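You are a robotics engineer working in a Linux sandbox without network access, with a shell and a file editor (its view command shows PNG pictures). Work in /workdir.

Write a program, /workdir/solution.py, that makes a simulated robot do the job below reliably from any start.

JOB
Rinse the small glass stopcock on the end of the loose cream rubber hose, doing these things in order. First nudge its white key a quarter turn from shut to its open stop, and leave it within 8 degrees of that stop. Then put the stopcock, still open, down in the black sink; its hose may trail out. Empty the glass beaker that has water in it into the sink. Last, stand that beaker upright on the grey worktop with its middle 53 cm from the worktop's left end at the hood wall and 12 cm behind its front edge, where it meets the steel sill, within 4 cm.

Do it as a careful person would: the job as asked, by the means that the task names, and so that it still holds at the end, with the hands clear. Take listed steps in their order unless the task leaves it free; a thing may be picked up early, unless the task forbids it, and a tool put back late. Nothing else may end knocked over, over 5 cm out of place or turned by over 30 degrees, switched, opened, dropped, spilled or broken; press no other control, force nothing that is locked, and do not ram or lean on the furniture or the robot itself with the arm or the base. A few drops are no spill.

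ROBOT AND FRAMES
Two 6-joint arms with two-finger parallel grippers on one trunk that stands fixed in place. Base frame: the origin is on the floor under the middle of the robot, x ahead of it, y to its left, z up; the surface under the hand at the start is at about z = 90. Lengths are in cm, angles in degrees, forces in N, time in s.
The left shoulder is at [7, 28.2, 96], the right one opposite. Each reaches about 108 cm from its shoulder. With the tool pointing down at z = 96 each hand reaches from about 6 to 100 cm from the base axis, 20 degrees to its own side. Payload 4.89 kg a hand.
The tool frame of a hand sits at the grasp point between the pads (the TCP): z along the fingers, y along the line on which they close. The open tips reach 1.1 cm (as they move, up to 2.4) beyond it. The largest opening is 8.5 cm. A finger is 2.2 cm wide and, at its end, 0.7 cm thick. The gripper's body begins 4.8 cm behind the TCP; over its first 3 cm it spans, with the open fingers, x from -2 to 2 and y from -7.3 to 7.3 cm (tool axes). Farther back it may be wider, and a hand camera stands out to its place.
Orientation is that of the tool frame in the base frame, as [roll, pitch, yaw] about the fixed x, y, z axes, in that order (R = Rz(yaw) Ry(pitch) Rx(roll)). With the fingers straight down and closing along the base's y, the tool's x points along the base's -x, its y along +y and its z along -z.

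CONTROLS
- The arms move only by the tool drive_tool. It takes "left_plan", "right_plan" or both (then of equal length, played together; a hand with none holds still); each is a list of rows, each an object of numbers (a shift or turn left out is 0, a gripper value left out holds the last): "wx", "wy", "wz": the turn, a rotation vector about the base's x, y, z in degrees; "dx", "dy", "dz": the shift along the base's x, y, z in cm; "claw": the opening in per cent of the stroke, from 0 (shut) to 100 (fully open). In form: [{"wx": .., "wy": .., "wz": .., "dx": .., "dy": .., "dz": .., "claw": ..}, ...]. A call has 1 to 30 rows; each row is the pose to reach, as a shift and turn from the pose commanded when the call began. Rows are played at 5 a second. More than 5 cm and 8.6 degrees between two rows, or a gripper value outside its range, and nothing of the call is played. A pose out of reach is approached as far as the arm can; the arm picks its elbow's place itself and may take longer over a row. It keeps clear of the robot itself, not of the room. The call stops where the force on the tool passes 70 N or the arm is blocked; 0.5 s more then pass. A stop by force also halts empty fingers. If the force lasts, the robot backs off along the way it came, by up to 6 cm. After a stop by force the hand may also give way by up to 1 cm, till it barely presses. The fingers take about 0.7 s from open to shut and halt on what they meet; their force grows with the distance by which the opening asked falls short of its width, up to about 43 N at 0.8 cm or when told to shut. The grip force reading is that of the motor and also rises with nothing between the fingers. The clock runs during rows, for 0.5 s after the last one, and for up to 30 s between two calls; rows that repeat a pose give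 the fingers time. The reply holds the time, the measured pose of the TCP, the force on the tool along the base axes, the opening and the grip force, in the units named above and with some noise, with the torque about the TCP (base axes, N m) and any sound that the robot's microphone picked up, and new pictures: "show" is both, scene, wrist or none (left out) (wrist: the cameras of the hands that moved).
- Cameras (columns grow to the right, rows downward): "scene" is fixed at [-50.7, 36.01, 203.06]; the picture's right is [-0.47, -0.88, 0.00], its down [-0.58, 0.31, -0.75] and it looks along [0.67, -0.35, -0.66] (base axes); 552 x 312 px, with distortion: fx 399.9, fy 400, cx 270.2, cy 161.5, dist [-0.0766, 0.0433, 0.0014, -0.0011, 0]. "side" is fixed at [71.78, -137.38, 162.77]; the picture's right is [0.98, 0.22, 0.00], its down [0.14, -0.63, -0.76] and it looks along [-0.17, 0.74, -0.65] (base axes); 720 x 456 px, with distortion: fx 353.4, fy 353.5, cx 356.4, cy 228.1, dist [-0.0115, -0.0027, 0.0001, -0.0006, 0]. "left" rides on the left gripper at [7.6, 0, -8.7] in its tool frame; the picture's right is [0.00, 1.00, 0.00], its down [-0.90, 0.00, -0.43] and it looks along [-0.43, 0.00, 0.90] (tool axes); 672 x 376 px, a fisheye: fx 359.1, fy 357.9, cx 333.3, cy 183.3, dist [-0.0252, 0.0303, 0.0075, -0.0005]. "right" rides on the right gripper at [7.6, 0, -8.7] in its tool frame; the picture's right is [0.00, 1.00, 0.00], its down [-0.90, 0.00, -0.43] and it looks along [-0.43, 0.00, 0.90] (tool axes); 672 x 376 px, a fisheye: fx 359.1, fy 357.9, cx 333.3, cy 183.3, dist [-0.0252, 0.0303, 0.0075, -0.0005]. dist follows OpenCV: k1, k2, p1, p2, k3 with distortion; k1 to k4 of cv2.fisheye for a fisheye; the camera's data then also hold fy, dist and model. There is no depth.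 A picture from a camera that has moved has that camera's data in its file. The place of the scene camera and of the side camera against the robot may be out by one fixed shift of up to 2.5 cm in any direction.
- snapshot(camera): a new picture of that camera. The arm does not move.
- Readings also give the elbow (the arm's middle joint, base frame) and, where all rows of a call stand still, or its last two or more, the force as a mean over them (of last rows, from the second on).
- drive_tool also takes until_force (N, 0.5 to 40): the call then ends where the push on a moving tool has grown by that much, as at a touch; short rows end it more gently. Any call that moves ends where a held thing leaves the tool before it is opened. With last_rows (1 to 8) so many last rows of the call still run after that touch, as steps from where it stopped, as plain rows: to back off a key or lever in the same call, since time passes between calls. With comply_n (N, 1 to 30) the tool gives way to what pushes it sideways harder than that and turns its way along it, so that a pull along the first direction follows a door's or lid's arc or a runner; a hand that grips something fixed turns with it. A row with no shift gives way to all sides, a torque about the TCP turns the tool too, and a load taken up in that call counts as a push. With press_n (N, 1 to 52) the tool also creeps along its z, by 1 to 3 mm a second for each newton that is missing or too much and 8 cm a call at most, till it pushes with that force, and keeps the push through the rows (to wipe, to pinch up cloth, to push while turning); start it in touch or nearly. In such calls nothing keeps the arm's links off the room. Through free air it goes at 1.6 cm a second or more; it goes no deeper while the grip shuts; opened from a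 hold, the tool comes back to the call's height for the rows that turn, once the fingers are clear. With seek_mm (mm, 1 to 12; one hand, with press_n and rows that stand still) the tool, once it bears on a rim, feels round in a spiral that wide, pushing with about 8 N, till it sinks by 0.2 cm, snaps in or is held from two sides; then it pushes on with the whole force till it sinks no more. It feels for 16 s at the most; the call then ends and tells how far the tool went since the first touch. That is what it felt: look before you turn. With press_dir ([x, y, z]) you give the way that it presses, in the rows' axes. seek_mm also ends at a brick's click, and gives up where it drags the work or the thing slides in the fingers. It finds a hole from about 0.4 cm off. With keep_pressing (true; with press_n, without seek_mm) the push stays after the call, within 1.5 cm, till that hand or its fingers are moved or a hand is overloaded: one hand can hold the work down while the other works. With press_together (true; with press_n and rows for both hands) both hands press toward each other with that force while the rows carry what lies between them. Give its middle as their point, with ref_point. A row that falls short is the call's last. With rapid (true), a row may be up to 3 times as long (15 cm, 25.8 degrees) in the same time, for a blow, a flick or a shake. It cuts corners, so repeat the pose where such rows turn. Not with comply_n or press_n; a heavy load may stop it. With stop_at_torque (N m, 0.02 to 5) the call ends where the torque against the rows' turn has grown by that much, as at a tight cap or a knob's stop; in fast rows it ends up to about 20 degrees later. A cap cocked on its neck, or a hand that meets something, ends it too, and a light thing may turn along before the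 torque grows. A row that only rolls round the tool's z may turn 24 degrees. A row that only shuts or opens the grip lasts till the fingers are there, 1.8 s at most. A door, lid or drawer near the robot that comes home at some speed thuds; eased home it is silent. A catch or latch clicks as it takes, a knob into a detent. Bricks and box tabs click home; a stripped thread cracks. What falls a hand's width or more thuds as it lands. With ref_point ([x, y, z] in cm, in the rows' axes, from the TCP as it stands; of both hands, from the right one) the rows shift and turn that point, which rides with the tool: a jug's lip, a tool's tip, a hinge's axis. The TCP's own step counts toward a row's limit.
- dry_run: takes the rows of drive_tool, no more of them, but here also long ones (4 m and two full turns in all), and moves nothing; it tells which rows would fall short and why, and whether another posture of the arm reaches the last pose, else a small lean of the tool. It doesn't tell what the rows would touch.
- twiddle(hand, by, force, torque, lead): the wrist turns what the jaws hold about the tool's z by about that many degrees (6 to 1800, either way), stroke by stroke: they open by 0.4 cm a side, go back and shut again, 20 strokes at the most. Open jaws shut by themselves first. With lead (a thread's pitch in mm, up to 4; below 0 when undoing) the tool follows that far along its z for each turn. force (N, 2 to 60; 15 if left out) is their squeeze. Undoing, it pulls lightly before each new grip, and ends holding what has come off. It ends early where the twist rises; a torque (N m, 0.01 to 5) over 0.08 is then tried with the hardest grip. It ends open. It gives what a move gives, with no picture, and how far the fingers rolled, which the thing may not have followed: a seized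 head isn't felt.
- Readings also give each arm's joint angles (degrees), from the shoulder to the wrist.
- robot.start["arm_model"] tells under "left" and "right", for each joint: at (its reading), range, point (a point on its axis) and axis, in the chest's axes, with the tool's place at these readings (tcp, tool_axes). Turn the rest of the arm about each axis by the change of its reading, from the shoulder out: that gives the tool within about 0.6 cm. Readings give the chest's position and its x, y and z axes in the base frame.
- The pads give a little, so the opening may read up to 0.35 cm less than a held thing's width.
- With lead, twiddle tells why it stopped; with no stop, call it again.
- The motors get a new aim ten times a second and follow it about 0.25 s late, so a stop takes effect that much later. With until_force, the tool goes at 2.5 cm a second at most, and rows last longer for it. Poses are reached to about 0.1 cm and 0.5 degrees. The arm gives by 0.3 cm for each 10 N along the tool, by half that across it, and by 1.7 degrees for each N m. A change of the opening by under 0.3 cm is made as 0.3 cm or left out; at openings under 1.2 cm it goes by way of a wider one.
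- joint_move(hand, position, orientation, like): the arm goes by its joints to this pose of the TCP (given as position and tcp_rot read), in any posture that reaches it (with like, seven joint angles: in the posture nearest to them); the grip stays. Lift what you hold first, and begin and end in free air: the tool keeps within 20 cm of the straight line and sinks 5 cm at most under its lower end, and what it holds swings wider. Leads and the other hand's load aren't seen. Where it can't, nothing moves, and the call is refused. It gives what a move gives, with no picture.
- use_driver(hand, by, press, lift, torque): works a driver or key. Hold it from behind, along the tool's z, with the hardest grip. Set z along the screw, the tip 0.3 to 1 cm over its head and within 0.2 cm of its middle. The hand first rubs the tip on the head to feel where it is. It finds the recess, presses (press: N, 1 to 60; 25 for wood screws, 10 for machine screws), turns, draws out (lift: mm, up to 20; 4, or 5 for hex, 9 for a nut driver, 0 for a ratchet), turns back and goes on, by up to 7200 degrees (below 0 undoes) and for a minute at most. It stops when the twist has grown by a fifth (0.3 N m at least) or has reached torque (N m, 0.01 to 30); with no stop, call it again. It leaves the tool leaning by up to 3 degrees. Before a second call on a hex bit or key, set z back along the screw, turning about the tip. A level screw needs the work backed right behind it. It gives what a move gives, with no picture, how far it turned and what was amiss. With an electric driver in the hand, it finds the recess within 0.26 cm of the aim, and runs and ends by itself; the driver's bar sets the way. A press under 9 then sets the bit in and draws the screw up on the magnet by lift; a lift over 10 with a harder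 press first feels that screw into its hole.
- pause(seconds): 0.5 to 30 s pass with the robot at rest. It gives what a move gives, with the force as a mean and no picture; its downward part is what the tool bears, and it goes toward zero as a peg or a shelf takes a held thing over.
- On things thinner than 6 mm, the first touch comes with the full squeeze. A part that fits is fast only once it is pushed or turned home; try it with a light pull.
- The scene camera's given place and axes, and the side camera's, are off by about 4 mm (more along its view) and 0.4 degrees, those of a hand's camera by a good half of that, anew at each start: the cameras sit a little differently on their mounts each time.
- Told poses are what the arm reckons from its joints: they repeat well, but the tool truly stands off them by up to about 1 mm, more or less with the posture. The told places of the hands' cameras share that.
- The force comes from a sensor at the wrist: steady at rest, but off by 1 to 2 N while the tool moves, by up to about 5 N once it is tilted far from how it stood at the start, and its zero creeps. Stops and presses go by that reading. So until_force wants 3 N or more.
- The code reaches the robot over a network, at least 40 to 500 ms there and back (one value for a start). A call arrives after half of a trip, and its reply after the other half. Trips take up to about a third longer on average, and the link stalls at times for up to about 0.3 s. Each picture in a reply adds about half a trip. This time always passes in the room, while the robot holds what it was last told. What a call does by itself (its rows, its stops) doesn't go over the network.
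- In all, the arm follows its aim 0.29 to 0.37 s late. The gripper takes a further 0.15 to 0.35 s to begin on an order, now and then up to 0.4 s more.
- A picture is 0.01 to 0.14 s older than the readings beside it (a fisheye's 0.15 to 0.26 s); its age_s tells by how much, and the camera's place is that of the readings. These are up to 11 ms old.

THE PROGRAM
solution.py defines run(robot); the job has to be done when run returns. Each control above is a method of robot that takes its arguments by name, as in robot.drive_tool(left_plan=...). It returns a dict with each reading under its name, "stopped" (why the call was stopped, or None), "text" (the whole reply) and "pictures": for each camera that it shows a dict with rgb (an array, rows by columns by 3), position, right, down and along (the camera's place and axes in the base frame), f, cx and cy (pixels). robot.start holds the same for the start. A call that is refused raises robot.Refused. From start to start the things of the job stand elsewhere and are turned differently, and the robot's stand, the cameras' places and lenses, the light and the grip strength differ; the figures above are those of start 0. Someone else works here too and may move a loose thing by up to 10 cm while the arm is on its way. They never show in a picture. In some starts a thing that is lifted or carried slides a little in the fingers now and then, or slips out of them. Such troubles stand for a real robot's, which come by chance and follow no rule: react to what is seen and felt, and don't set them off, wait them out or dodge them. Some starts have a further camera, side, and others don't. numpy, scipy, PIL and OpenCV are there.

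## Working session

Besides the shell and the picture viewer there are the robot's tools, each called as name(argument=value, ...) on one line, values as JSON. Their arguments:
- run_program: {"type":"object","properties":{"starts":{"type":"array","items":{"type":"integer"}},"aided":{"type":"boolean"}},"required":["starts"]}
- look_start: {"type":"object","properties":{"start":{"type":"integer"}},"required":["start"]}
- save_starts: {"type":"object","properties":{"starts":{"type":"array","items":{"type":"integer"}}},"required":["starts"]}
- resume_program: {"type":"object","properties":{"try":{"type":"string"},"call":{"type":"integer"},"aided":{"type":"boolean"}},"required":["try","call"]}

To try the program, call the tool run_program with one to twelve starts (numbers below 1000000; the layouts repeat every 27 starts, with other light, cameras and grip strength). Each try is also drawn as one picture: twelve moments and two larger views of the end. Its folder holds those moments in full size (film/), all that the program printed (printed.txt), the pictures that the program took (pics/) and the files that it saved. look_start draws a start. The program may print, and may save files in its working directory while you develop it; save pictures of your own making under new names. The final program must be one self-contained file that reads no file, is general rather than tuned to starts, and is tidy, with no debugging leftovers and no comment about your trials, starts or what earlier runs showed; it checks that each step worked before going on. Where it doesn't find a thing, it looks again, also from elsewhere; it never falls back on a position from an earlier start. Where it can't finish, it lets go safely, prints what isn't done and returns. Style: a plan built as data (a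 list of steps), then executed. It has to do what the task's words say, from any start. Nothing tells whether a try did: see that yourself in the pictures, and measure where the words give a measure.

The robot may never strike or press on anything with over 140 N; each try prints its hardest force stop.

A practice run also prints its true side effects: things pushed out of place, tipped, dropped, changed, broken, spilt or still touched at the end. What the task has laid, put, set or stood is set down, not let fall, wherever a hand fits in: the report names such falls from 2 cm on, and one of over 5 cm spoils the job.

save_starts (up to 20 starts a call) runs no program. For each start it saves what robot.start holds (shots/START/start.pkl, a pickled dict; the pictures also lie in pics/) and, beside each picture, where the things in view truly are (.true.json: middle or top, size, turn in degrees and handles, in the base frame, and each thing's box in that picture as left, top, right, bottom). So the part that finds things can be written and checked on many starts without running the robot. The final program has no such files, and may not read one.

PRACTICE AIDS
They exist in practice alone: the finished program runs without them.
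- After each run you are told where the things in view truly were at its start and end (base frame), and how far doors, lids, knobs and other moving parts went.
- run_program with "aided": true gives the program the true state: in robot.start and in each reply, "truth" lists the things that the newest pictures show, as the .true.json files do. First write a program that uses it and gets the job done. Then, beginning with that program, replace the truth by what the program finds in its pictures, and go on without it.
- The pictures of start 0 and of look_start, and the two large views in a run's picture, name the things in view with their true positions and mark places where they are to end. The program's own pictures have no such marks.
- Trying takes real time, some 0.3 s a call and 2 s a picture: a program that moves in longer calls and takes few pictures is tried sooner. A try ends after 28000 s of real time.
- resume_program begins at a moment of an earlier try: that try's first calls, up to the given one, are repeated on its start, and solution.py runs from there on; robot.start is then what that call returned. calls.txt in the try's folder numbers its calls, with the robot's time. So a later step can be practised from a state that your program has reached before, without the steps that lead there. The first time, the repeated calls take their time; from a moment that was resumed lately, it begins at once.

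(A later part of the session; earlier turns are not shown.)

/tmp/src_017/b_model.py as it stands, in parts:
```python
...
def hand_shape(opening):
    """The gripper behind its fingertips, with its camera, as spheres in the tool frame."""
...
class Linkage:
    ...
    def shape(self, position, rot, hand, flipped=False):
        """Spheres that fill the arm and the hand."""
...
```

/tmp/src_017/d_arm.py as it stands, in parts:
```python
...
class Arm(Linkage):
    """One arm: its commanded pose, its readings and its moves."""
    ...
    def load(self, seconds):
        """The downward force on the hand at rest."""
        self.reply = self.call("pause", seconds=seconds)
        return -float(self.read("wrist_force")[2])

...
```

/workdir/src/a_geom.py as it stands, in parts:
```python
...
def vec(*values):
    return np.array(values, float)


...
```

run_program(starts=[346,337,326,325,302,303,304,324,343,342])

```text
start 346: the program ran to its end; ended at 257 s after 106 calls; force stops 0; side effects: none; picture: runs/019_start346/film.png
truly, at the start (base frame, cm): stopcock key middle [47.2, -22.5, 93.0], turned to 0.0 degrees (shut 0.0, open 90.0); glass stopcock middle [43.8, -22.7, 91.1], turned -177.0 degrees; cup sink top [73.0, 33.0, 75.7], turned -90.0 degrees; tall beaker middle [54.9, 10.1, 95.6], turned -32.0 degrees; cup sink middle [73.0, 33.0, 80.7], turned -90.0 degrees; hood worktop front top [52.5, -55.0, 90.0], turned -90.0 degrees; evaporating basin middle [76.0, -18.0, 91.8], turned -90.0 degrees; tube cap middle [74.7, 2.1, 100.3], turned -90.0 degrees; stirring rod middle [68.3, 0.0, 90.3], turned -94.0 degrees; hood fan switch middle [30.2, 53.0, 115.1], turned to 11.0 degrees (shut -11.0, open 11.0); medium beaker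 middle [73.0, -42.0, 94.8], turned -62.0 degrees; assay tube middle [74.7, 2.1, 95.5], turned -90.0 degrees; small rack middle [77.0, -3.0, 92.6], turned -77.0 degrees; weighing boat middle [87.0, -23.5, 90.5], turned -105.0 degrees; spare hose middle [18.1, -21.3, 88.0]
truly, at the end (base frame, cm): glass stopcock middle [75.5, 32.7, 78.8], turned 161.0 degrees; cup sink top [73.0, 33.0, 75.7], turned -90.0 degrees; tall beaker middle [52.5, -5.1, 95.6], turned -37.0 degrees; cup sink middle [73.0, 33.0, 80.7], turned -90.0 degrees; hood worktop front top [52.5, -55.0, 90.0], turned -90.0 degrees; tube cap middle [75.7, -2.2, 100.3], turned -90.0 degrees; tube cap middle [74.7, 2.1, 100.3], turned -90.0 degrees; hood light switch middle [30.2, 53.0, 130.1], turned to 11.0 degrees (shut -11.0, open 11.0); stirring rod middle [68.3, 0.0, 90.3], turned -94.0 degrees; hood fan switch middle [30.2, 53.0, 115.1], turned to 11.0 degrees (shut -11.0, open 11.0); spare hose middle [55.5, 41.8, 91.1]; assay tube middle [75.7, -2.2, 95.5], turned -90.0 degrees; evaporating basin middle [76.0, -18.0, 91.8], turned -90.0 degrees; assay tube middle [74.7, 2.1, 95.5], turned -90.0 degrees; sponge middle [76.0, 15.5, 91.6]; small rack middle [77.0, -3.0, 92.6], turned -77.0 degrees
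truly, parts that move: stopcock key turns from 0 (shut) to 90 (open) degrees: 0 at the start, 0 to 90 on the way, 90 at the end; hood fan switch turns from -11 (shut) to 11 (open) degrees: 11 at the start, 11 to 11 on the way, 11 at the end; battery balance tare key slides from 0 (shut) to 2 (open) mm: -0 at the start, -0 to -0 on the way, -0 at the end; top drawer slides from 0 (shut) to 380 (open) mm: 0 at the start, 0 to 0 on the way, 0 at the end; mixer cup slides from 0 (shut) to 4 (open) mm: -0 at the start, -0 to -0 on the way, -0 at the end; hood light switch turns from -11 (shut) to 11 (open) degrees: 11 at the start, 11 to 11 on the way, 11 at the end; water tap lever turns from 0 (shut) to 80 (open) degrees: 0 at the start, 0 to 0 on the way, 0 at the end
Done.

start 337: the program ran to its end; ended at 234 s after 111 calls; force stops 0; side effects: none; picture: runs/019_start337/film.png
truly, at the start (base frame, cm): stopcock key middle [54.1, -3.9, 93.0], turned to 0.0 degrees (shut 0.0, open 90.0); glass stopcock middle [57.4, -4.5, 91.1], turned -11.0 degrees; cup sink top [73.0, 38.0, 75.7], turned -90.0 degrees; tall beaker middle [57.5, 16.5, 95.6], turned -144.0 degrees; cup sink middle [73.0, 38.0, 80.7], turned -90.0 degrees; hood worktop front top [52.5, -50.0, 90.0], turned -90.0 degrees; spare hose middle [68.1, -24.9, 92.0]; tube cap middle [75.7, 2.8, 100.3], turned -90.0 degrees; tube cap middle [74.7, 7.1, 100.3], turned -90.0 degrees; stirring rod middle [68.3, 5.0, 90.3], turned -94.0 degrees; evaporating basin middle [76.0, -13.0, 91.8], turned -90.0 degrees; assay tube middle [75.7, 2.8, 95.5], turned -90.0 degrees; assay tube middle [74.7, 7.1, 95.5], turned -90.0 degrees; small rack middle [77.0, 2.0, 92.6], turned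 -77.0 degrees; medium beaker middle [73.0, -37.0, 94.8], turned -62.0 degrees
truly, at the end (base frame, cm): glass stopcock middle [74.5, 42.0, 79.8], turned -121.0 degrees; cup sink top [73.0, 38.0, 75.7], turned -90.0 degrees; tall beaker middle [52.1, -0.5, 95.6], turned -143.0 degrees; cup sink middle [73.0, 38.0, 80.7], turned -90.0 degrees; hood worktop front top [52.5, -50.0, 90.0], turned -90.0 degrees; tube cap middle [75.7, 2.8, 100.3], turned -90.0 degrees; tube cap middle [74.7, 7.1, 100.3], turned -90.0 degrees; hood light switch middle [30.2, 58.0, 130.1], turned to 11.0 degrees (shut -11.0, open 11.0); hood fan switch middle [30.2, 58.0, 115.1], turned to 11.0 degrees (shut -11.0, open 11.0); spare hose middle [54.8, 45.2, 90.6]; stirring rod middle [68.3, 5.0, 90.3], turned -94.0 degrees; assay tube middle [75.7, 2.8, 95.5], turned -90.0 degrees; evaporating basin middle [76.0, -13.0, 91.8], turned -90.0 degrees; assay tube middle [74.7, 7.1, 95.5], turned -90.0 degrees; sponge middle [76.0, 20.5, 91.6]; small rack middle [77.0, 2.0, 92.6], turned -77.0 degrees
truly, parts that move: stopcock key turns from 0 (shut) to 90 (open) degrees: 0 at the start, 0 to 90 on the way, 90 at the end; hood fan switch turns from -11 (shut) to 11 (open) degrees: 11 at the start, 11 to 11 on the way, 11 at the end; battery balance tare key slides from 0 (shut) to 2 (open) mm: -0 at the start, -0 to -0 on the way, -0 at the end; water tap lever turns from 0 (shut) to 80 (open) degrees: 0 at the start, 0 to 0 on the way, 0 at the end; hood light switch turns from -11 (shut) to 11 (open) degrees: 11 at the start, 11 to 11 on the way, 11 at the end
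Done.

start 326: the program ran to its end; ended at 270 s after 126 calls; force stops 0; side effects: none; picture: runs/019_start326/film.png
truly, at the start (base frame, cm): stopcock key middle [46.5, -5.6, 93.0], turned to 0.0 degrees (shut 0.0, open 90.0); glass stopcock middle [43.2, -5.0, 91.1], turned 171.0 degrees; cup sink top [68.0, 38.0, 75.7], turned -90.0 degrees; tall beaker middle [52.3, 14.7, 95.6], turned -170.0 degrees; cup sink middle [68.0, 38.0, 80.7], turned -90.0 degrees; hood worktop front top [47.5, -50.0, 90.0], turned -90.0 degrees; hood fan switch middle [25.2, 58.0, 115.1], turned to 11.0 degrees (shut -11.0, open 11.0); tube cap middle [70.7, 2.8, 100.3], turned -90.0 degrees; tube cap middle [69.7, 7.1, 100.3], turned -90.0 degrees; stirring rod middle [63.3, 5.0, 90.3], turned -94.0 degrees; assay tube middle [70.7, 2.8, 95.5], turned -90.0 degrees; assay tube middle [69.7, 7.1, 95.5], turned -90.0 degrees; evaporating basin middle [71.0, -13.0, 91.8], turned -90.0 degrees; small rack middle [72.0, 2.0, 92.6], turned -77.0 degrees; spare hose middle [18.5, 2.6, 88.9]; medium beaker middle [68.0, -37.0, 94.8], turned -62.0 degrees
truly, at the end (base frame, cm): glass stopcock middle [71.1, 38.3, 78.8], turned 164.0 degrees; cup sink top [68.0, 38.0, 75.7], turned -90.0 degrees; tall beaker middle [46.3, -0.6, 95.6], turned -175.0 degrees; cup sink middle [68.0, 38.0, 80.7], turned -90.0 degrees; hood worktop front top [47.5, -50.0, 90.0], turned -90.0 degrees; tube cap middle [69.7, 7.1, 100.3], turned -90.0 degrees; tube cap middle [70.7, 2.8, 100.3], turned -90.0 degrees; hood light switch middle [25.2, 58.0, 130.1], turned to 11.0 degrees (shut -11.0, open 11.0); stirring rod middle [63.3, 5.0, 90.3], turned -94.0 degrees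; hood fan switch middle [25.2, 58.0, 115.1], turned to 11.0 degrees (shut -11.0, open 11.0); spare hose middle [50.7, 47.0, 91.1]; assay tube middle [70.7, 2.8, 95.5], turned -90.0 degrees; assay tube middle [69.7, 7.1, 95.5], turned -90.0 degrees; evaporating basin middle [71.0, -13.0, 91.8], turned -90.0 degrees; sponge middle [71.0, 20.5, 91.6]; small rack middle [72.0, 2.0, 92.6], turned -77.0 degrees
truly, parts that move: stopcock key turns from 0 (shut) to 90 (open) degrees: 0 at the start, 0 to 90 on the way, 90 at the end; hood fan switch turns from -11 (shut) to 11 (open) degrees: 11 at the start, 11 to 11 on the way, 11 at the end; battery balance tare key slides from 0 (shut) to 2 (open) mm: -0 at the start, -0 to -0 on the way, -0 at the end; water tap lever turns from 0 (shut) to 80 (open) degrees: 0 at the start, 0 to 0 on the way, 0 at the end; hood light switch turns from -11 (shut) to 11 (open) degrees: 11 at the start, 11 to 11 on the way, 11 at the end
Done.

start 325: the program ran to its end; ended at 219 s after 113 calls; force stops 0; side effects: none; picture: runs/019_start325/film.png
truly, at the start (base frame, cm): stopcock key middle [60.0, -11.3, 93.0], turned to 0.0 degrees (shut 0.0, open 90.0); glass stopcock middle [59.8, -7.9, 91.1], turned 93.0 degrees; cup sink top [73.0, 33.0, 75.7], turned -90.0 degrees; tall beaker middle [58.1, 11.3, 95.6], turned 69.0 degrees; cup sink middle [73.0, 33.0, 80.7], turned -90.0 degrees; hood worktop front top [52.5, -55.0, 90.0], turned -90.0 degrees; spare hose middle [44.6, 7.0, 89.7]; tube cap middle [74.7, 2.1, 100.3], turned -90.0 degrees
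truly, at the end (base frame, cm): stopcock key middle [81.3, 32.1, 78.8], turned to 90.0 degrees (shut 0.0, open 90.0); glass stopcock middle [78.2, 33.5, 77.0], turned 147.0 degrees; cup sink top [73.0, 33.0, 75.7], turned -90.0 degrees; tall beaker middle [51.6, -5.6, 95.6], turned 65.0 degrees; cup sink middle [73.0, 33.0, 80.7], turned -90.0 degrees; hood worktop front top [52.5, -55.0, 90.0], turned -90.0 degrees; tube cap middle [75.7, -2.2, 100.3], turned -90.0 degrees; tube cap middle [74.7, 2.1, 100.3], turned -90.0 degrees; hood light switch middle [30.2, 53.0, 130.1], turned to 11.0 degrees (shut -11.0, open 11.0); hood fan switch middle [30.2, 53.0, 115.1], turned to 11.0 degrees (shut -11.0, open 11.0); stirring rod middle [68.3, 0.0, 90.3], turned -94.0 degrees; assay tube middle [75.7, -2.2, 95.5], turned -90.0 degrees; evaporating basin middle [76.0, -18.0, 91.8], turned -90.0 degrees; assay tube middle [74.7, 2.1, 95.5], turned -90.0 degrees; sponge middle [76.0, 15.5, 91.6]; spare hose middle [62.9, 28.5, 84.6]
truly, parts that move: stopcock key turns from 0 (shut) to 90 (open) degrees: 0 at the start, 0 to 90 on the way, 90 at the end; hood fan switch turns from -11 (shut) to 11 (open) degrees: 11 at the start, 11 to 11 on the way, 11 at the end; battery balance tare key slides from 0 (shut) to 2 (open) mm: -0 at the start, -0 to -0 on the way, -0 at the end; water tap lever turns from 0 (shut) to 80 (open) degrees: 0 at the start, 0 to 0 on the way, 0 at the end; hood light switch turns from -11 (shut) to 11 (open) degrees: 11 at the start, 11 to 11 on the way, 11 at the end
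Done.

start 302: the program ran to its end; ended at 262 s after 121 calls; force stops 0; side effects: none; picture: runs/019_start302/film.png
truly, at the start (base frame, cm): stopcock key middle [57.2, -3.1, 93.0], turned to 0.0 degrees (shut 0.0, open 90.0); glass stopcock middle [57.6, -6.5, 91.1], turned -82.0 degrees; cup sink top [68.0, 38.0, 75.7], turned -90.0 degrees; tall beaker middle [55.6, 13.9, 95.6], turned 108.0 degrees; cup sink middle [68.0, 38.0, 80.7], turned -90.0 degrees; hood worktop front top [47.5, -50.0, 90.0], turned -90.0 degrees; tube cap middle [70.7, 2.8, 100.3], turned -90.0 degrees; tube cap middle [69.7, 7.1, 100.3], turned -90.0 degrees; assay tube middle [70.7, 2.8, 95.5], turned -90.0 degrees; stirring rod middle [63.3, 5.0, 90.3], turned -94.0 degrees; evaporating basin middle [71.0, -13.0, 91.8], turned -90.0 degrees; assay tube middle [69.7, 7.1, 95.5], turned -90.0 degrees; spare hose middle [57.0, -32.4, 91.6]; small rack middle [72.0, 2.0, 92.6], turned -77.0 degrees; medium beaker middle [68.0, -37.0, 94.8], turned -62.0 degrees; sponge middle [71.0, 20.5, 91.6]
truly, at the end (base frame, cm): stopcock key middle [71.0, 34.2, 76.9], turned to 90.0 degrees (shut 0.0, open 90.0); glass stopcock middle [69.4, 37.3, 78.6], turned 150.0 degrees; cup sink top [68.0, 38.0, 75.7], turned -90.0 degrees; tall beaker middle [46.4, -0.3, 95.6], turned 107.0 degrees; cup sink middle [68.0, 38.0, 80.7], turned -90.0 degrees; hood worktop front top [47.5, -50.0, 90.0], turned -90.0 degrees; tube cap middle [69.7, 7.1, 100.3], turned -90.0 degrees; tube cap middle [70.7, 2.8, 100.3], turned -90.0 degrees; hood light switch middle [25.2, 58.0, 130.1], turned to 11.0 degrees (shut -11.0, open 11.0); hood fan switch middle [25.2, 58.0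, 115.1], turned to 11.0 degrees (shut -11.0, open 11.0); stirring rod middle [63.3, 5.0, 90.3], turned -94.0 degrees; spare hose middle [48.8, 45.9, 90.0]; assay tube middle [70.7, 2.8, 95.5], turned -90.0 degrees; evaporating basin middle [71.0, -13.0, 91.8], turned -90.0 degrees; assay tube middle [69.7, 7.1, 95.5], turned -90.0 degrees; sponge middle [71.0, 20.5, 91.6]
truly, parts that move: stopcock key turns from 0 (shut) to 90 (open) degrees: 0 at the start, 0 to 90 on the way, 90 at the end; hood fan switch turns from -11 (shut) to 11 (open) degrees: 11 at the start, 11 to 11 on the way, 11 at the end; battery balance tare key slides from 0 (shut) to 2 (open) mm: -0 at the start, -0 to -0 on the way, -0 at the end; water tap lever turns from 0 (shut) to 80 (open) degrees: 0 at the start, 0 to 0 on the way, 0 at the end; hood light switch turns from -11 (shut) to 11 (open) degrees: 11 at the start, 11 to 11 on the way, 11 at the end
Done.

start 303: the program ran to its end; ended at 216 s after 103 calls; force stops 0; side effects: none; picture: runs/019_start303/film.png
truly, at the start (base frame, cm): stopcock key middle [50.6, -17.2, 93.0], turned to 0.0 degrees (shut 0.0, open 90.0); glass stopcock middle [50.6, -20.6, 91.1], turned -90.0 degrees; cup sink top [63.0, 38.0, 75.7], turned -90.0 degrees; tall beaker middle [45.9, 11.2, 95.6], turned -129.0 degrees; cup sink middle [63.0, 38.0, 80.7], turned -90.0 degrees; hood worktop front top [42.5, -50.0, 90.0], turned -90.0 degrees; sponge middle [66.0, 20.5, 91.6]; tube cap middle [65.7, 2.8, 100.3], turned -90.0 degrees; tube cap middle [64.7, 7.1, 100.3], turned -90.0 degrees; evaporating basin middle [66.0, -13.0, 91.8], turned -90.0 degrees; assay tube middle [64.7, 7.1, 95.5], turned -90.0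 degrees; assay tube middle [65.7, 2.8, 95.5], turned -90.0 degrees; hood fan switch middle [20.2, 58.0, 115.1], turned to 11.0 degrees (shut -11.0, open 11.0); stirring rod middle [58.3, 5.0, 90.3], turned -94.0 degrees; medium beaker middle [63.0, -37.0, 94.8], turned -62.0 degrees; hood light switch middle [20.2, 58.0, 130.1], turned to 11.0 degrees (shut -11.0, open 11.0)
truly, at the end (base frame, cm): stopcock key middle [66.3, 35.3, 76.7], turned to 90.0 degrees (shut 0.0, open 90.0); glass stopcock middle [64.5, 38.0, 78.9], turned 157.0 degrees; cup sink top [63.0, 38.0, 75.7], turned -90.0 degrees; tall beaker middle [41.8, -0.2, 95.6], turned -117.0 degrees; cup sink middle [63.0, 38.0, 80.7], turned -90.0 degrees; hood worktop front top [42.5, -50.0, 90.0], turned -90.0 degrees; tube cap middle [65.7, 2.8, 100.3], turned -90.0 degrees; tube cap middle [64.7, 7.1, 100.3], turned -90.0 degrees; hood light switch middle [20.2, 58.0, 130.1], turned to 11.0 degrees (shut -11.0, open 11.0); spare hose middle [42.9, 43.8, 90.1]; stirring rod middle [58.3, 5.0, 90.3], turned -94.0 degrees; hood fan switch middle [20.2, 58.0, 115.1], turned to 11.0 degrees (shut -11.0, open 11.0); assay tube middle [65.7, 2.8, 95.5], turned -90.0 degrees; evaporating basin middle [66.0, -13.0, 91.8], turned -90.0 degrees; assay tube middle [64.7, 7.1, 95.5], turned -90.0 degrees; sponge middle [66.0, 20.5, 91.6]
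truly, parts that move: stopcock key turns from 0 (shut) to 90 (open) degrees: 0 at the start, 0 to 90 on the way, 90 at the end; hood fan switch turns from -11 (shut) to 11 (open) degrees: 11 at the start, 11 to 11 on the way, 11 at the end; hood light switch turns from -11 (shut) to 11 (open) degrees: 11 at the start, 11 to 11 on the way, 11 at the end; battery balance tare key slides from 0 (shut) to 2 (open) mm: -0 at the start, -0 to -0 on the way, -0 at the end; water tap lever turns from 0 (shut) to 80 (open) degrees: 0 at the start, 0 to 0 on the way, 0 at the end
Done.

start 304: the program ran to its end; ended at 256 s after 107 calls; force stops 0; side effects: none; picture: runs/019_start304/film.png
truly, at the start (base frame, cm): stopcock key middle [57.3, 7.7, 93.0], turned to 0.0 degrees (shut 0.0, open 90.0); glass stopcock middle [53.9, 7.4, 91.1], turned -175.0 degrees; cup sink top [68.0, 43.0, 75.7], turned -90.0 degrees; tall beaker middle [49.0, 18.3, 95.6], turned 61.0 degrees; cup sink middle [68.0, 43.0, 80.7], turned -90.0 degrees; hood worktop front top [47.5, -45.0, 90.0], turned -90.0 degrees; hood fan switch middle [25.2, 63.0, 115.1], turned to 11.0 degrees (shut -11.0, open 11.0); hood light switch middle [25.2, 63.0, 130.1], turned to 11.0 degrees (shut -11.0, open 11.0); spare hose middle [28.2, 9.3, 89.2]; tube cap middle [70.7, 7.8, 100.3], turned -90.0 degrees; tube cap middle [69.7, 12.1, 100.3], turned -90.0 degrees; sponge middle [71.0, 25.5, 91.6]; stirring rod middle [63.3, 10.0, 90.3], turned -94.0 degrees; assay tube middle [69.7, 12.1, 95.5], turned -90.0 degrees; assay tube middle [70.7, 7.8, 95.5], turned -90.0 degrees
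truly, at the end (base frame, cm): glass stopcock middle [70.7, 42.9, 78.8], turned 161.0 degrees; cup sink top [68.0, 43.0, 75.7], turned -90.0 degrees; tall beaker middle [46.9, 4.2, 95.6], turned 60.0 degrees; cup sink middle [68.0, 43.0, 80.7], turned -90.0 degrees; hood worktop front top [47.5, -45.0, 90.0], turned -90.0 degrees; tube cap middle [69.7, 12.1, 100.3], turned -90.0 degrees; tube cap middle [70.7, 7.8, 100.3], turned -90.0 degrees; hood light switch middle [25.2, 63.0, 130.1], turned to 11.0 degrees (shut -11.0, open 11.0); hood fan switch middle [25.2, 63.0, 115.1], turned to 11.0 degrees (shut -11.0, open 11.0); stirring rod middle [63.3, 10.0, 90.3], turned -94.0 degrees; spare hose middle [50.8, 52.5, 91.0]; assay tube middle [70.7, 7.8, 95.5], turned -90.0 degrees; evaporating basin middle [71.0, -8.0, 91.8], turned -90.0 degrees; assay tube middle [69.7, 12.1, 95.5], turned -90.0 degrees; sponge middle [71.0, 25.5, 91.6]; small rack middle [72.0, 7.0, 92.6], turned -77.0 degrees
truly, parts that move: stopcock key turns from 0 (shut) to 90 (open) degrees: 0 at the start, 0 to 90 on the way, 90 at the end; hood fan switch turns from -11 (shut) to 11 (open) degrees: 11 at the start, 11 to 11 on the way, 11 at the end; hood light switch turns from -11 (shut) to 11 (open) degrees: 11 at the start, 11 to 11 on the way, 11 at the end; battery balance tare key slides from 0 (shut) to 2 (open) mm: -0 at the start, -0 to -0 on the way, -0 at the end; water tap lever turns from 0 (shut) to 80 (open) degrees: 0 at the start, 0 to 0 on the way, 0 at the end
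Done.

start 324: the program ran to its end; ended at 226 s after 107 calls; force stops 0; side effects: none; picture: runs/019_start324/film.png
truly, at the start (base frame, cm): stopcock key middle [48.4, -0.2, 93.0], turned to 0.0 degrees (shut 0.0, open 90.0); glass stopcock middle [50.3, 2.6, 91.1], turned 55.0 degrees; cup sink top [68.0, 38.0, 75.7], turned -90.0 degrees; tall beaker middle [55.1, 15.7, 95.6], turned 105.0 degrees; cup sink middle [68.0, 38.0, 80.7], turned -90.0 degrees; hood worktop front top [47.5, -50.0, 90.0], turned -90.0 degrees; hood fan switch middle [25.2, 58.0, 115.1], turned to 11.0 degrees (shut -11.0, open 11.0); tube cap middle [70.7, 2.8, 100.3], turned -90.0 degrees; tube cap middle [69.7, 7.1, 100.3], turned -90.0 degrees; spare hose middle [66.1, -4.7, 92.8]; stirring rod middle [63.3, 5.0, 90.3], turned -94.0 degrees; assay tube middle [70.7, 2.8, 95.5], turned -90.0 degrees; assay tube middle [69.7, 7.1, 95.5], turned -90.0 degrees
truly, at the end (base frame, cm): stopcock key middle [67.2, 39.3, 78.2], turned to 90.0 degrees (shut 0.0, open 90.0); glass stopcock middle [65.0, 36.3, 77.2], turned -100.0 degrees; cup sink top [68.0, 38.0, 75.7], turned -90.0 degrees; tall beaker middle [46.8, -0.2, 95.6], turned 102.0 degrees; cup sink middle [68.0, 38.0, 80.7], turned -90.0 degrees; hood worktop front top [47.5, -50.0, 90.0], turned -90.0 degrees; tube cap middle [69.7, 7.1, 100.3], turned -90.0 degrees; tube cap middle [70.7, 2.8, 100.3], turned -90.0 degrees; hood light switch middle [25.2, 58.0, 130.1], turned to 11.0 degrees (shut -11.0, open 11.0); hood fan switch middle [25.2, 58.0, 115.1], turned to 11.0 degrees (shut -11.0, open 11.0); stirring rod middle [63.3, 5.0, 90.4], turned -94.0 degrees; spare hose middle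 [54.5, 38.5, 87.9]; assay tube middle [70.7, 2.8, 95.5], turned -90.0 degrees; assay tube middle [69.7, 7.0, 95.5], turned -90.0 degrees; evaporating basin middle [71.0, -13.0, 91.8], turned -90.0 degrees; sponge middle [71.0, 20.5, 91.6]
truly, parts that move: stopcock key turns from 0 (shut) to 90 (open) degrees: 0 at the start, 0 to 90 on the way, 90 at the end; hood fan switch turns from -11 (shut) to 11 (open) degrees: 11 at the start, 11 to 11 on the way, 11 at the end; battery balance tare key slides from 0 (shut) to 2 (open) mm: -0 at the start, -0 to -0 on the way, -0 at the end; water tap lever turns from 0 (shut) to 80 (open) degrees: 0 at the start, 0 to 0 on the way, 0 at the end; hood light switch turns from -11 (shut) to 11 (open) degrees: 11 at the start, 11 to 11 on the way, 11 at the end
Done.

start 343: the program ran to its end; ended at 265 s after 105 calls; force stops 0; side effects: none; picture: runs/019_start343/film.png
truly, at the start (base frame, cm): stopcock key middle [59.5, -8.6, 93.0], turned to 0.0 degrees (shut 0.0, open 90.0); glass stopcock middle [59.1, -5.2, 91.1], turned 96.0 degrees; cup sink top [73.0, 33.0, 75.7], turned -90.0 degrees; tall beaker middle [53.3, 7.6, 95.6], turned -23.0 degrees; cup sink middle [73.0, 33.0, 80.7], turned -90.0 degrees; hood worktop front top [52.5, -55.0, 90.0], turned -90.0 degrees; spare hose middle [46.6, -0.2, 94.1]; hood light switch middle [30.2, 53.0, 130.1], turned to 11.0 degrees (shut -11.0, open 11.0); tube cap middle [75.7, -2.2, 100.3], turned -90.0 degrees; tube cap middle [74.7, 2.1, 100.3], turned -90.0 degrees; stirring rod middle [68.3, 0.0, 90.3], turned -94.0 degrees; assay tube middle [75.7, -2.2, 95.5], turned -90.0 degrees; assay tube middle [74.7, 2.1, 95.5], turned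 -90.0 degrees; evaporating basin middle [76.0, -18.0, 91.8], turned -90.0 degrees; small rack middle [77.0, -3.0, 92.6], turned -77.0 degrees
truly, at the end (base frame, cm): stopcock key middle [76.5, 34.0, 79.5], turned to 90.0 degrees (shut 0.0, open 90.0); glass stopcock middle [73.5, 34.5, 77.2], turned 163.0 degrees; cup sink top [73.0, 33.0, 75.7], turned -90.0 degrees; tall beaker middle [52.1, -5.1, 95.6], turned -22.0 degrees; cup sink middle [73.0, 33.0, 80.7], turned -90.0 degrees; hood worktop front top [52.5, -55.0, 90.0], turned -90.0 degrees; tube cap middle [75.7, -2.2, 100.3], turned -90.0 degrees; tube cap middle [74.7, 2.1, 100.3], turned -90.0 degrees; hood light switch middle [30.2, 53.0, 130.1], turned to 11.0 degrees (shut -11.0, open 11.0); hood fan switch middle [30.2, 53.0, 115.1], turned to 11.0 degrees (shut -11.0, open 11.0); stirring rod middle [68.3, 0.0, 90.3], turned -94.0 degrees; spare hose middle [60.7, 28.3, 85.7]; assay tube middle [75.7, -2.2, 95.5], turned -90.0 degrees; evaporating basin middle [76.0, -18.0, 91.8], turned -90.0 degrees; assay tube middle [74.7, 2.1, 95.5], turned -90.0 degrees; sponge middle [76.0, 15.5, 91.6]
truly, parts that move: stopcock key turns from 0 (shut) to 90 (open) degrees: 0 at the start, 0 to 90 on the way, 90 at the end; hood light switch turns from -11 (shut) to 11 (open) degrees: 11 at the start, 11 to 11 on the way, 11 at the end; hood fan switch turns from -11 (shut) to 11 (open) degrees: 11 at the start, 11 to 11 on the way, 11 at the end; battery balance tare key slides from 0 (shut) to 2 (open) mm: -0 at the start, -0 to -0 on the way, -0 at the end; water tap lever turns from 0 (shut) to 80 (open) degrees: 0 at the start, 0 to 0 on the way, 0 at the end
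Done.

start 342: the program ran to its end; ended at 264 s after 135 calls; force stops 0; side effects: none; picture: runs/019_start342/film.png
truly, at the start (base frame, cm): stopcock key middle [50.4, 4.0, 93.0], turned to 0.0 degrees (shut 0.0, open 90.0); glass stopcock middle [53.7, 3.1, 91.1], turned -15.0 degrees; cup sink top [68.0, 38.0, 75.7], turned -90.0 degrees; tall beaker middle [56.9, 15.7, 95.6], turned 1.0 degrees; cup sink middle [68.0, 38.0, 80.7], turned -90.0 degrees; hood worktop front top [47.5, -50.0, 90.0], turned -90.0 degrees; hood fan switch middle [25.2, 58.0, 115.1], turned to 11.0 degrees (shut -11.0, open 11.0); hood light switch middle [25.2, 58.0, 130.1], turned to 11.0 degrees (shut -11.0, open 11.0); tube cap middle [70.7, 2.8, 100.3], turned -90.0 degrees; spare hose middle [63.0, -17.7, 91.4]; tube cap middle [69.7, 7.1, 100.3], turned -90.0 degrees; stirring rod middle [63.3, 5.0, 90.3], turned -94.0 degrees; assay tube middle [70.7, 2.8, 95.5], turned -90.0 degrees; assay tube middle [69.7, 7.1, 95.5], turned -90.0 degrees; evaporating basin middle [71.0, -13.0, 91.8], turned -90.0 degrees; small rack middle [72.0, 2.0, 92.6], turned -77.0 degrees
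truly, at the end (base frame, cm): stopcock key middle [69.3, 44.6, 78.8], turned to 90.0 degrees (shut 0.0, open 90.0); glass stopcock middle [66.9, 41.6, 78.9], turned -111.0 degrees; cup sink top [68.0, 38.0, 75.7], turned -90.0 degrees; tall beaker middle [47.1, 0.8, 95.6], turned 4.0 degrees; cup sink middle [68.0, 38.0, 80.7], turned -90.0 degrees; hood worktop front top [47.5, -50.0, 90.0], turned -90.0 degrees; spare hose middle [49.1, 40.4, 91.1]; hood light switch middle [25.2, 58.0, 130.1], turned to 11.0 degrees (shut -11.0, open 11.0); tube cap middle [70.7, 2.8, 100.3], turned -90.0 degrees; tube cap middle [69.7, 7.1, 100.3], turned -90.0 degrees; hood fan switch middle [25.2, 58.0, 115.1], turned to 11.0 degrees (shut -11.0, open 11.0); stirring rod middle [63.3, 5.0, 90.3], turned -94.0 degrees; assay tube middle [70.7, 2.8, 95.5], turned -90.0 degrees; assay tube middle [69.7, 7.1, 95.5], turned -90.0 degrees; evaporating basin middle [71.0, -13.0, 91.8], turned -90.0 degrees; sponge middle [71.0, 20.5, 91.6]
truly, parts that move: stopcock key turns from 0 (shut) to 90 (open) degrees: 0 at the start, 0 to 90 on the way, 90 at the end; hood fan switch turns from -11 (shut) to 11 (open) degrees: 11 at the start, 11 to 11 on the way, 11 at the end; hood light switch turns from -11 (shut) to 11 (open) degrees: 11 at the start, 11 to 11 on the way, 11 at the end; battery balance tare key slides from 0 (shut) to 2 (open) mm: -0 at the start, -0 to -0 on the way, -0 at the end; water tap lever turns from 0 (shut) to 80 (open) degrees: 0 at the start, 0 to 0 on the way, 0 at the end
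Could not yet nudge the key to its open stop: the right hand fell short.
The left hand could not draw clear: the left hand fell short.
Could not yet nudge the key to its open stop: there is no free way for the right hand.
Done.
```

```bash
cd /workdir; cp solution.py /tmp/sol_019.py; rm -rf /tmp/src_019; cp -r src /tmp/src_019; ls runs/019_start342 runs/019_start342/film; ls runs/019_start342/pics/*.png | xargs -n1 basename | tr '\n' ' '; sed -n 1,62p runs/019_start342/calls.txt | awk '{printf "%s:%s:%s  ",$1,$2,$4}'
```

```text
runs/019_start342:
calls.txt
film
film.png
pics
printed.txt
solution.py

runs/019_start342/film:
00_0s.png
01_21s.png
02_34s.png
03_57s.png
04_80s.png
05_102s.png
06_114s.png
07_141s.png
08_174s.png
09_209s.png
10_236s.png
11_264s.png
000_left.png 000_right.png 000_scene.png 000_side.png 003_left.png 007_right.png 010_left.png 015_left.png 019_left.png 023_left.png 034_left.png 039_left.png 043_left.png 053_left.png 057_left.png 061_left.png 067_right.png 078_right.png 085_left.png 089_left.png 092_left.png 117_left.png 122_left.png 125_right.png 128_right.png 132_right.png 159_right.png 161_left.png 1:1.9:drive_tool  2:3.0:pause  3:3.1:snapshot  4:5.3:drive_tool  5:6.4:pause  6:6.5:snapshot  7:8.8:drive_tool  8:9.9:pause  9:10.0:snapshot  10:14.3:drive_tool  11:17.0:drive_tool  12:18.1:pause  13:18.2:snapshot  14:20.7:drive_tool  15:21.8:pause  16:21.9:snapshot  17:24.7:drive_tool  18:25.8:pause  19:25.9:snapshot  20:28.9:drive_tool  21:30.2:drive_tool  22:33.7:drive_tool  23:35.0:drive_tool  24:37.0:drive_tool  25:42.1:drive_tool  26:44.1:drive_tool  27:45.2:pause  28:45.2:snapshot  29:51.7:drive_tool  30:53.8:drive_tool  31:54.9:pause  32:55.0:snapshot  33:57.4:drive_tool  34:58.5:pause  35:58.6:snapshot  36:61.5:drive_tool  37:63.1:drive_tool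  38:65.3:drive_tool  39:67.8:drive_tool  40:73.4:drive_tool  41:75.7:drive_tool  42:76.8:pause  43:76.9:snapshot  44:80.1:drive_tool  45:81.2:pause  46:81.3:snapshot  47:84.1:drive_tool  48:85.2:pause  49:85.3:snapshot  50:88.2:drive_tool  51:89.8:drive_tool  52:93.7:drive_tool  53:94.8:pause  54:94.9:snapshot  55:96.4:drive_tool  56:98.5:drive_tool  57:102.1:drive_tool  58:104.8:drive_tool  59:105.7:drive_tool  60:106.6:drive_tool  61:107.5:drive_tool  62:108.6:pause  
```

View /workdir/runs/019_start342/film.png

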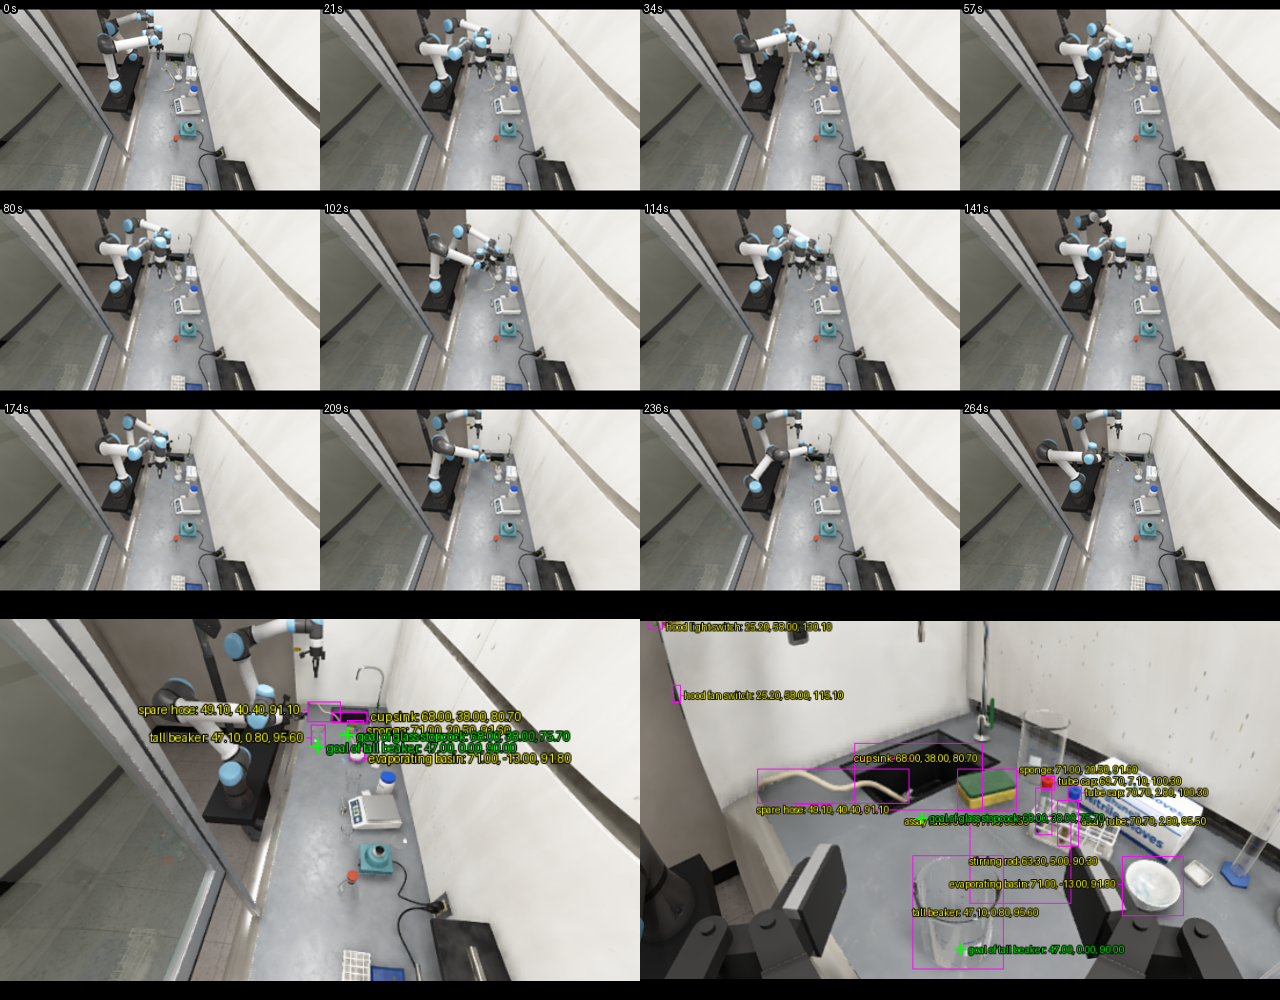

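```bash
cd /workdir; cat > solution.py <<'E'
def run(robot):
    print(robot.start["text"][:1500])
E
```

```text
(no output)
```

resume_program(try="019_start342", call=22)

```text
start 342: the program ran to its end; ended at 34 s after 0 calls; force stops 0; side effects: stopcock is still touched; picture: runs/020_start342/film.png
truly, at the start (base frame, cm): stopcock key middle [50.4, 4.0, 93.0], turned to 0.0 degrees (shut 0.0, open 90.0); glass stopcock middle [53.7, 3.1, 91.1], turned -15.0 degrees; cup sink top [68.0, 38.0, 75.7], turned -90.0 degrees; tall beaker middle [56.9, 15.7, 95.6], turned 1.0 degrees; cup sink middle [68.0, 38.0, 80.7], turned -90.0 degrees; hood worktop front top [47.5, -50.0, 90.0], turned -90.0 degrees; hood fan switch middle [25.2, 58.0, 115.1], turned to 11.0 degrees (shut -11.0, open 11.0); hood light switch middle [25.2, 58.0, 130.1], turned to 11.0 degrees (shut -11.0, open 11.0); tube cap middle [70.7, 2.8, 100.3], turned -90.0 degrees; spare hose middle [63.0, -17.7, 91.4]; tube cap middle [69.7, 7.1, 100.3], turned -90.0 degrees; stirring rod middle [63.3, 5.0, 90.3], turned -94.0 degrees; assay tube middle [70.7, 2.8, 95.5], turned -90.0 degrees; assay tube middle [69.7, 7.1, 95.5], turned -90.0 degrees; evaporating basin middle [71.0, -13.0, 91.8], turned -90.0 degrees; small rack middle [72.0, 2.0, 92.6], turned -77.0 degrees
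truly, at the end (base frame, cm): stopcock key middle [50.4, 4.0, 93.0], turned to 0.0 degrees (shut 0.0, open 90.0); glass stopcock middle [53.7, 3.2, 91.1], turned -14.0 degrees; cup sink top [68.0, 38.0, 75.7], turned -90.0 degrees; tall beaker middle [56.9, 15.7, 95.6], turned 1.0 degrees; cup sink middle [68.0, 38.0, 80.7], turned -90.0 degrees; hood worktop front top [47.5, -50.0, 90.0], turned -90.0 degrees; stirring rod middle [63.3, 5.0, 90.3], turned -94.0 degrees; assay tube middle [69.7, 7.1, 95.5], turned -90.0 degrees; small rack middle [72.0, 2.0, 92.6], turned -77.0 degrees; tube cap middle [70.7, 2.8, 100.3], turned -90.0 degrees; tube cap middle [69.7, 7.1, 100.3], turned -90.0 degrees; evaporating basin middle [71.0, -13.0, 91.8], turned -90.0 degrees; spare hose middle [63.0, -17.6, 91.4]; sponge middle [71.0, 20.5, 91.6]; box of nitrile gloves middle [87.0, -3.0, 93.3], turned -95.0 degrees; weighing boat middle [82.0, -18.5, 90.5], turned -105.0 degrees
truly, parts that move: stopcock key turns from 0 (shut) to 90 (open) degrees: 0 at the start, 0 to 0 on the way, 0 at the end; hood fan switch turns from -11 (shut) to 11 (open) degrees: 11 at the start, 11 to 11 on the way, 11 at the end; hood light switch turns from -11 (shut) to 11 (open) degrees: 11 at the start, 11 to 11 on the way, 11 at the end; battery balance tare key slides from 0 (shut) to 2 (open) mm: -0 at the start, -0 to -0 on the way, -0 at the end
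time_s: 33.7
left_position: [57.36, 1.93, 92.96]
left_tcp_rot: [169.5, -19.7, 168.8]
left_wrist_force: [-0.4, 0.7, 1.4]
left_moment: [-0.16, -0.06, 0.0]
left_opening: 1.68
left_finger_force: 30.8
left_joint angles: [27.8, 37.8, 0.0, 67.7, 83.7, 94.6, 15.7]
left_elbow: [28.7, 29.19, 129.6]
right_position: [48.92, -1.24, 119.94]
right_tcp_rot: [-164.0, 21.2, -157.3]
right_wrist_force: [1.6, 0.7, -0.3]
right_moment: [-0.09, 0.2, -0.07]
right_opening: 0.0
right_finger_force: 25.1
right_joint angles: [39.0, 5.4, 0.0, 83.8, 105.2, 111.2, 16.3]
right_elbow: [8.71, -38.89, 138.28]
right hand out of reach, approached as far as the arm can: row 14 (row 14: the arm would meet the other arm; short by 2.5 cm and 1.0 degrees)
right joints allow a turn about the tool's z of: [10.0, -60.0]
chest position: [-0.01, 0.01, 95.99]
chest axes: [[1.0, 0.0001, 0.0], [-0.0001, 1.0, 0.0], [0.0, 0.0, 1.0]]
```

resume_program(try="019_start342", call=24)

```text
start 342: the program ran to its end; ended at 37 s after 0 calls; force stops 0; side effects: none; picture: runs/021_start342/film.png
truly, at the start (base frame, cm): stopcock key middle [50.4, 4.0, 93.0], turned to 0.0 degrees (shut 0.0, open 90.0); glass stopcock middle [53.7, 3.1, 91.1], turned -15.0 degrees; cup sink top [68.0, 38.0, 75.7], turned -90.0 degrees; tall beaker middle [56.9, 15.7, 95.6], turned 1.0 degrees; cup sink middle [68.0, 38.0, 80.7], turned -90.0 degrees; hood worktop front top [47.5, -50.0, 90.0], turned -90.0 degrees; hood fan switch middle [25.2, 58.0, 115.1], turned to 11.0 degrees (shut -11.0, open 11.0); hood light switch middle [25.2, 58.0, 130.1], turned to 11.0 degrees (shut -11.0, open 11.0); tube cap middle [70.7, 2.8, 100.3], turned -90.0 degrees; spare hose middle [63.0, -17.7, 91.4]; tube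 cap middle [69.7, 7.1, 100.3], turned -90.0 degrees; stirring rod middle [63.3, 5.0, 90.3], turned -94.0 degrees; assay tube middle [70.7, 2.8, 95.5], turned -90.0 degrees; assay tube middle [69.7, 7.1, 95.5], turned -90.0 degrees; evaporating basin middle [71.0, -13.0, 91.8], turned -90.0 degrees; small rack middle [72.0, 2.0, 92.6], turned -77.0 degrees
truly, at the end (base frame, cm): stopcock key middle [50.4, 4.0, 93.0], turned to 0.0 degrees (shut 0.0, open 90.0); glass stopcock middle [53.7, 3.2, 91.1], turned -14.0 degrees; cup sink top [68.0, 38.0, 75.7], turned -90.0 degrees; tall beaker middle [56.9, 15.7, 95.6], turned 1.0 degrees; cup sink middle [68.0, 38.0, 80.7], turned -90.0 degrees; hood worktop front top [47.5, -50.0, 90.0], turned -90.0 degrees; stirring rod middle [63.3, 5.0, 90.3], turned -94.0 degrees; tube cap middle [69.7, 7.1, 100.3], turned -90.0 degrees; assay tube middle [70.7, 2.8, 95.5], turned -90.0 degrees; assay tube middle [69.7, 7.1, 95.5], turned -90.0 degrees; small rack middle [72.0, 2.0, 92.6], turned -77.0 degrees; evaporating basin middle [71.0, -13.0, 91.8], turned -90.0 degrees; spare hose middle [63.0, -17.6, 91.4]; sponge middle [71.0, 20.5, 91.6]; box of nitrile gloves middle [87.0, -3.0, 93.3], turned -95.0 degrees; waste beaker middle [85.0, 19.0, 96.3], turned -50.0 degrees
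truly, parts that move: stopcock key turns from 0 (shut) to 90 (open) degrees: 0 at the start, 0 to 0 on the way, 0 at the end; hood fan switch turns from -11 (shut) to 11 (open) degrees: 11 at the start, 11 to 11 on the way, 11 at the end; hood light switch turns from -11 (shut) to 11 (open) degrees: 11 at the start, 11 to 11 on the way, 11 at the end
time_s: 37.0
left_position: [57.36, 1.92, 100.58]
left_tcp_rot: [169.5, -19.7, 168.8]
left_wrist_force: [-0.2, 0.6, 0.9]
left_moment: [-0.14, -0.04, -0.01]
left_opening: 3.36
left_finger_force: 0.0
left_joint angles: [27.8, 35.7, 0.0, 59.9, 73.8, 94.6, 15.7]
left_elbow: [27.6, 29.79, 130.5]
left hand out of reach, approached as far as the arm can: row 6 (row 6: the arm would meet the other arm; short by 1.5 cm and 0.0 degrees)
right_position: [48.92, -1.26, 119.95]
right_tcp_rot: [-164.1, 21.3, -157.3]
right_wrist_force: [1.5, 0.5, -0.4]
right_moment: [-0.07, 0.18, -0.06]
right_opening: 0.0
right_finger_force: 25.1
right_joint angles: [39.0, 5.3, 0.0, 83.8, 105.2, 111.1, 16.3]
right_elbow: [8.61, -38.99, 138.28]
left joints allow a turn about the tool's z of: [190.0, -160.0]
chest position: [-0.01, 0.0, 95.99]
chest axes: [[1.0, 0.0, 0.0], [0.0, 1.0, 0.0], [0.0, 0.0, 1.0]]
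```

```bash
cd /workdir; cp /tmp/sol_019.py solution.py; python - <<'E'
from lib import *
st=load(18); rb=types.SimpleNamespace(start=st); L,R=[Arm(rb,h) for h in ('left','right')]
E_=lambda e:Rotation.from_euler('xyz',e,degrees=True).as_matrix()
for lz,op in((92.96,1.68),(100.58,3.36)):
    a=L.shape(vec(57.36,1.93,lz),E_([169.5,-19.7,168.8]),hand_shape(op)); b=R.shape(vec(48.92,-1.24,119.94),E_([-164,21.2,-157.3]),hand_shape(0))
    d=spatial.distance.cdist(a[:,:3],b[:,:3])-a[:,None,3]-b[None,:,3]; i,j=np.unravel_index(d.argmin(),d.shape)
    print(d.min(),a[i].round(1),b[j].round(1),i,len(a),j,len(hand_shape(op)))
E
```

```text
2.1314296113380484 [ 55.3   0.8 119.4   4. ] [ 48.7  -0.4 120.8   0.8] 64 106 44 64
1.8026312790851646 [ 55.3   0.8 127.1   4. ] [ 47.9   1.3 130.3   2.3] 64 106 10 64
```

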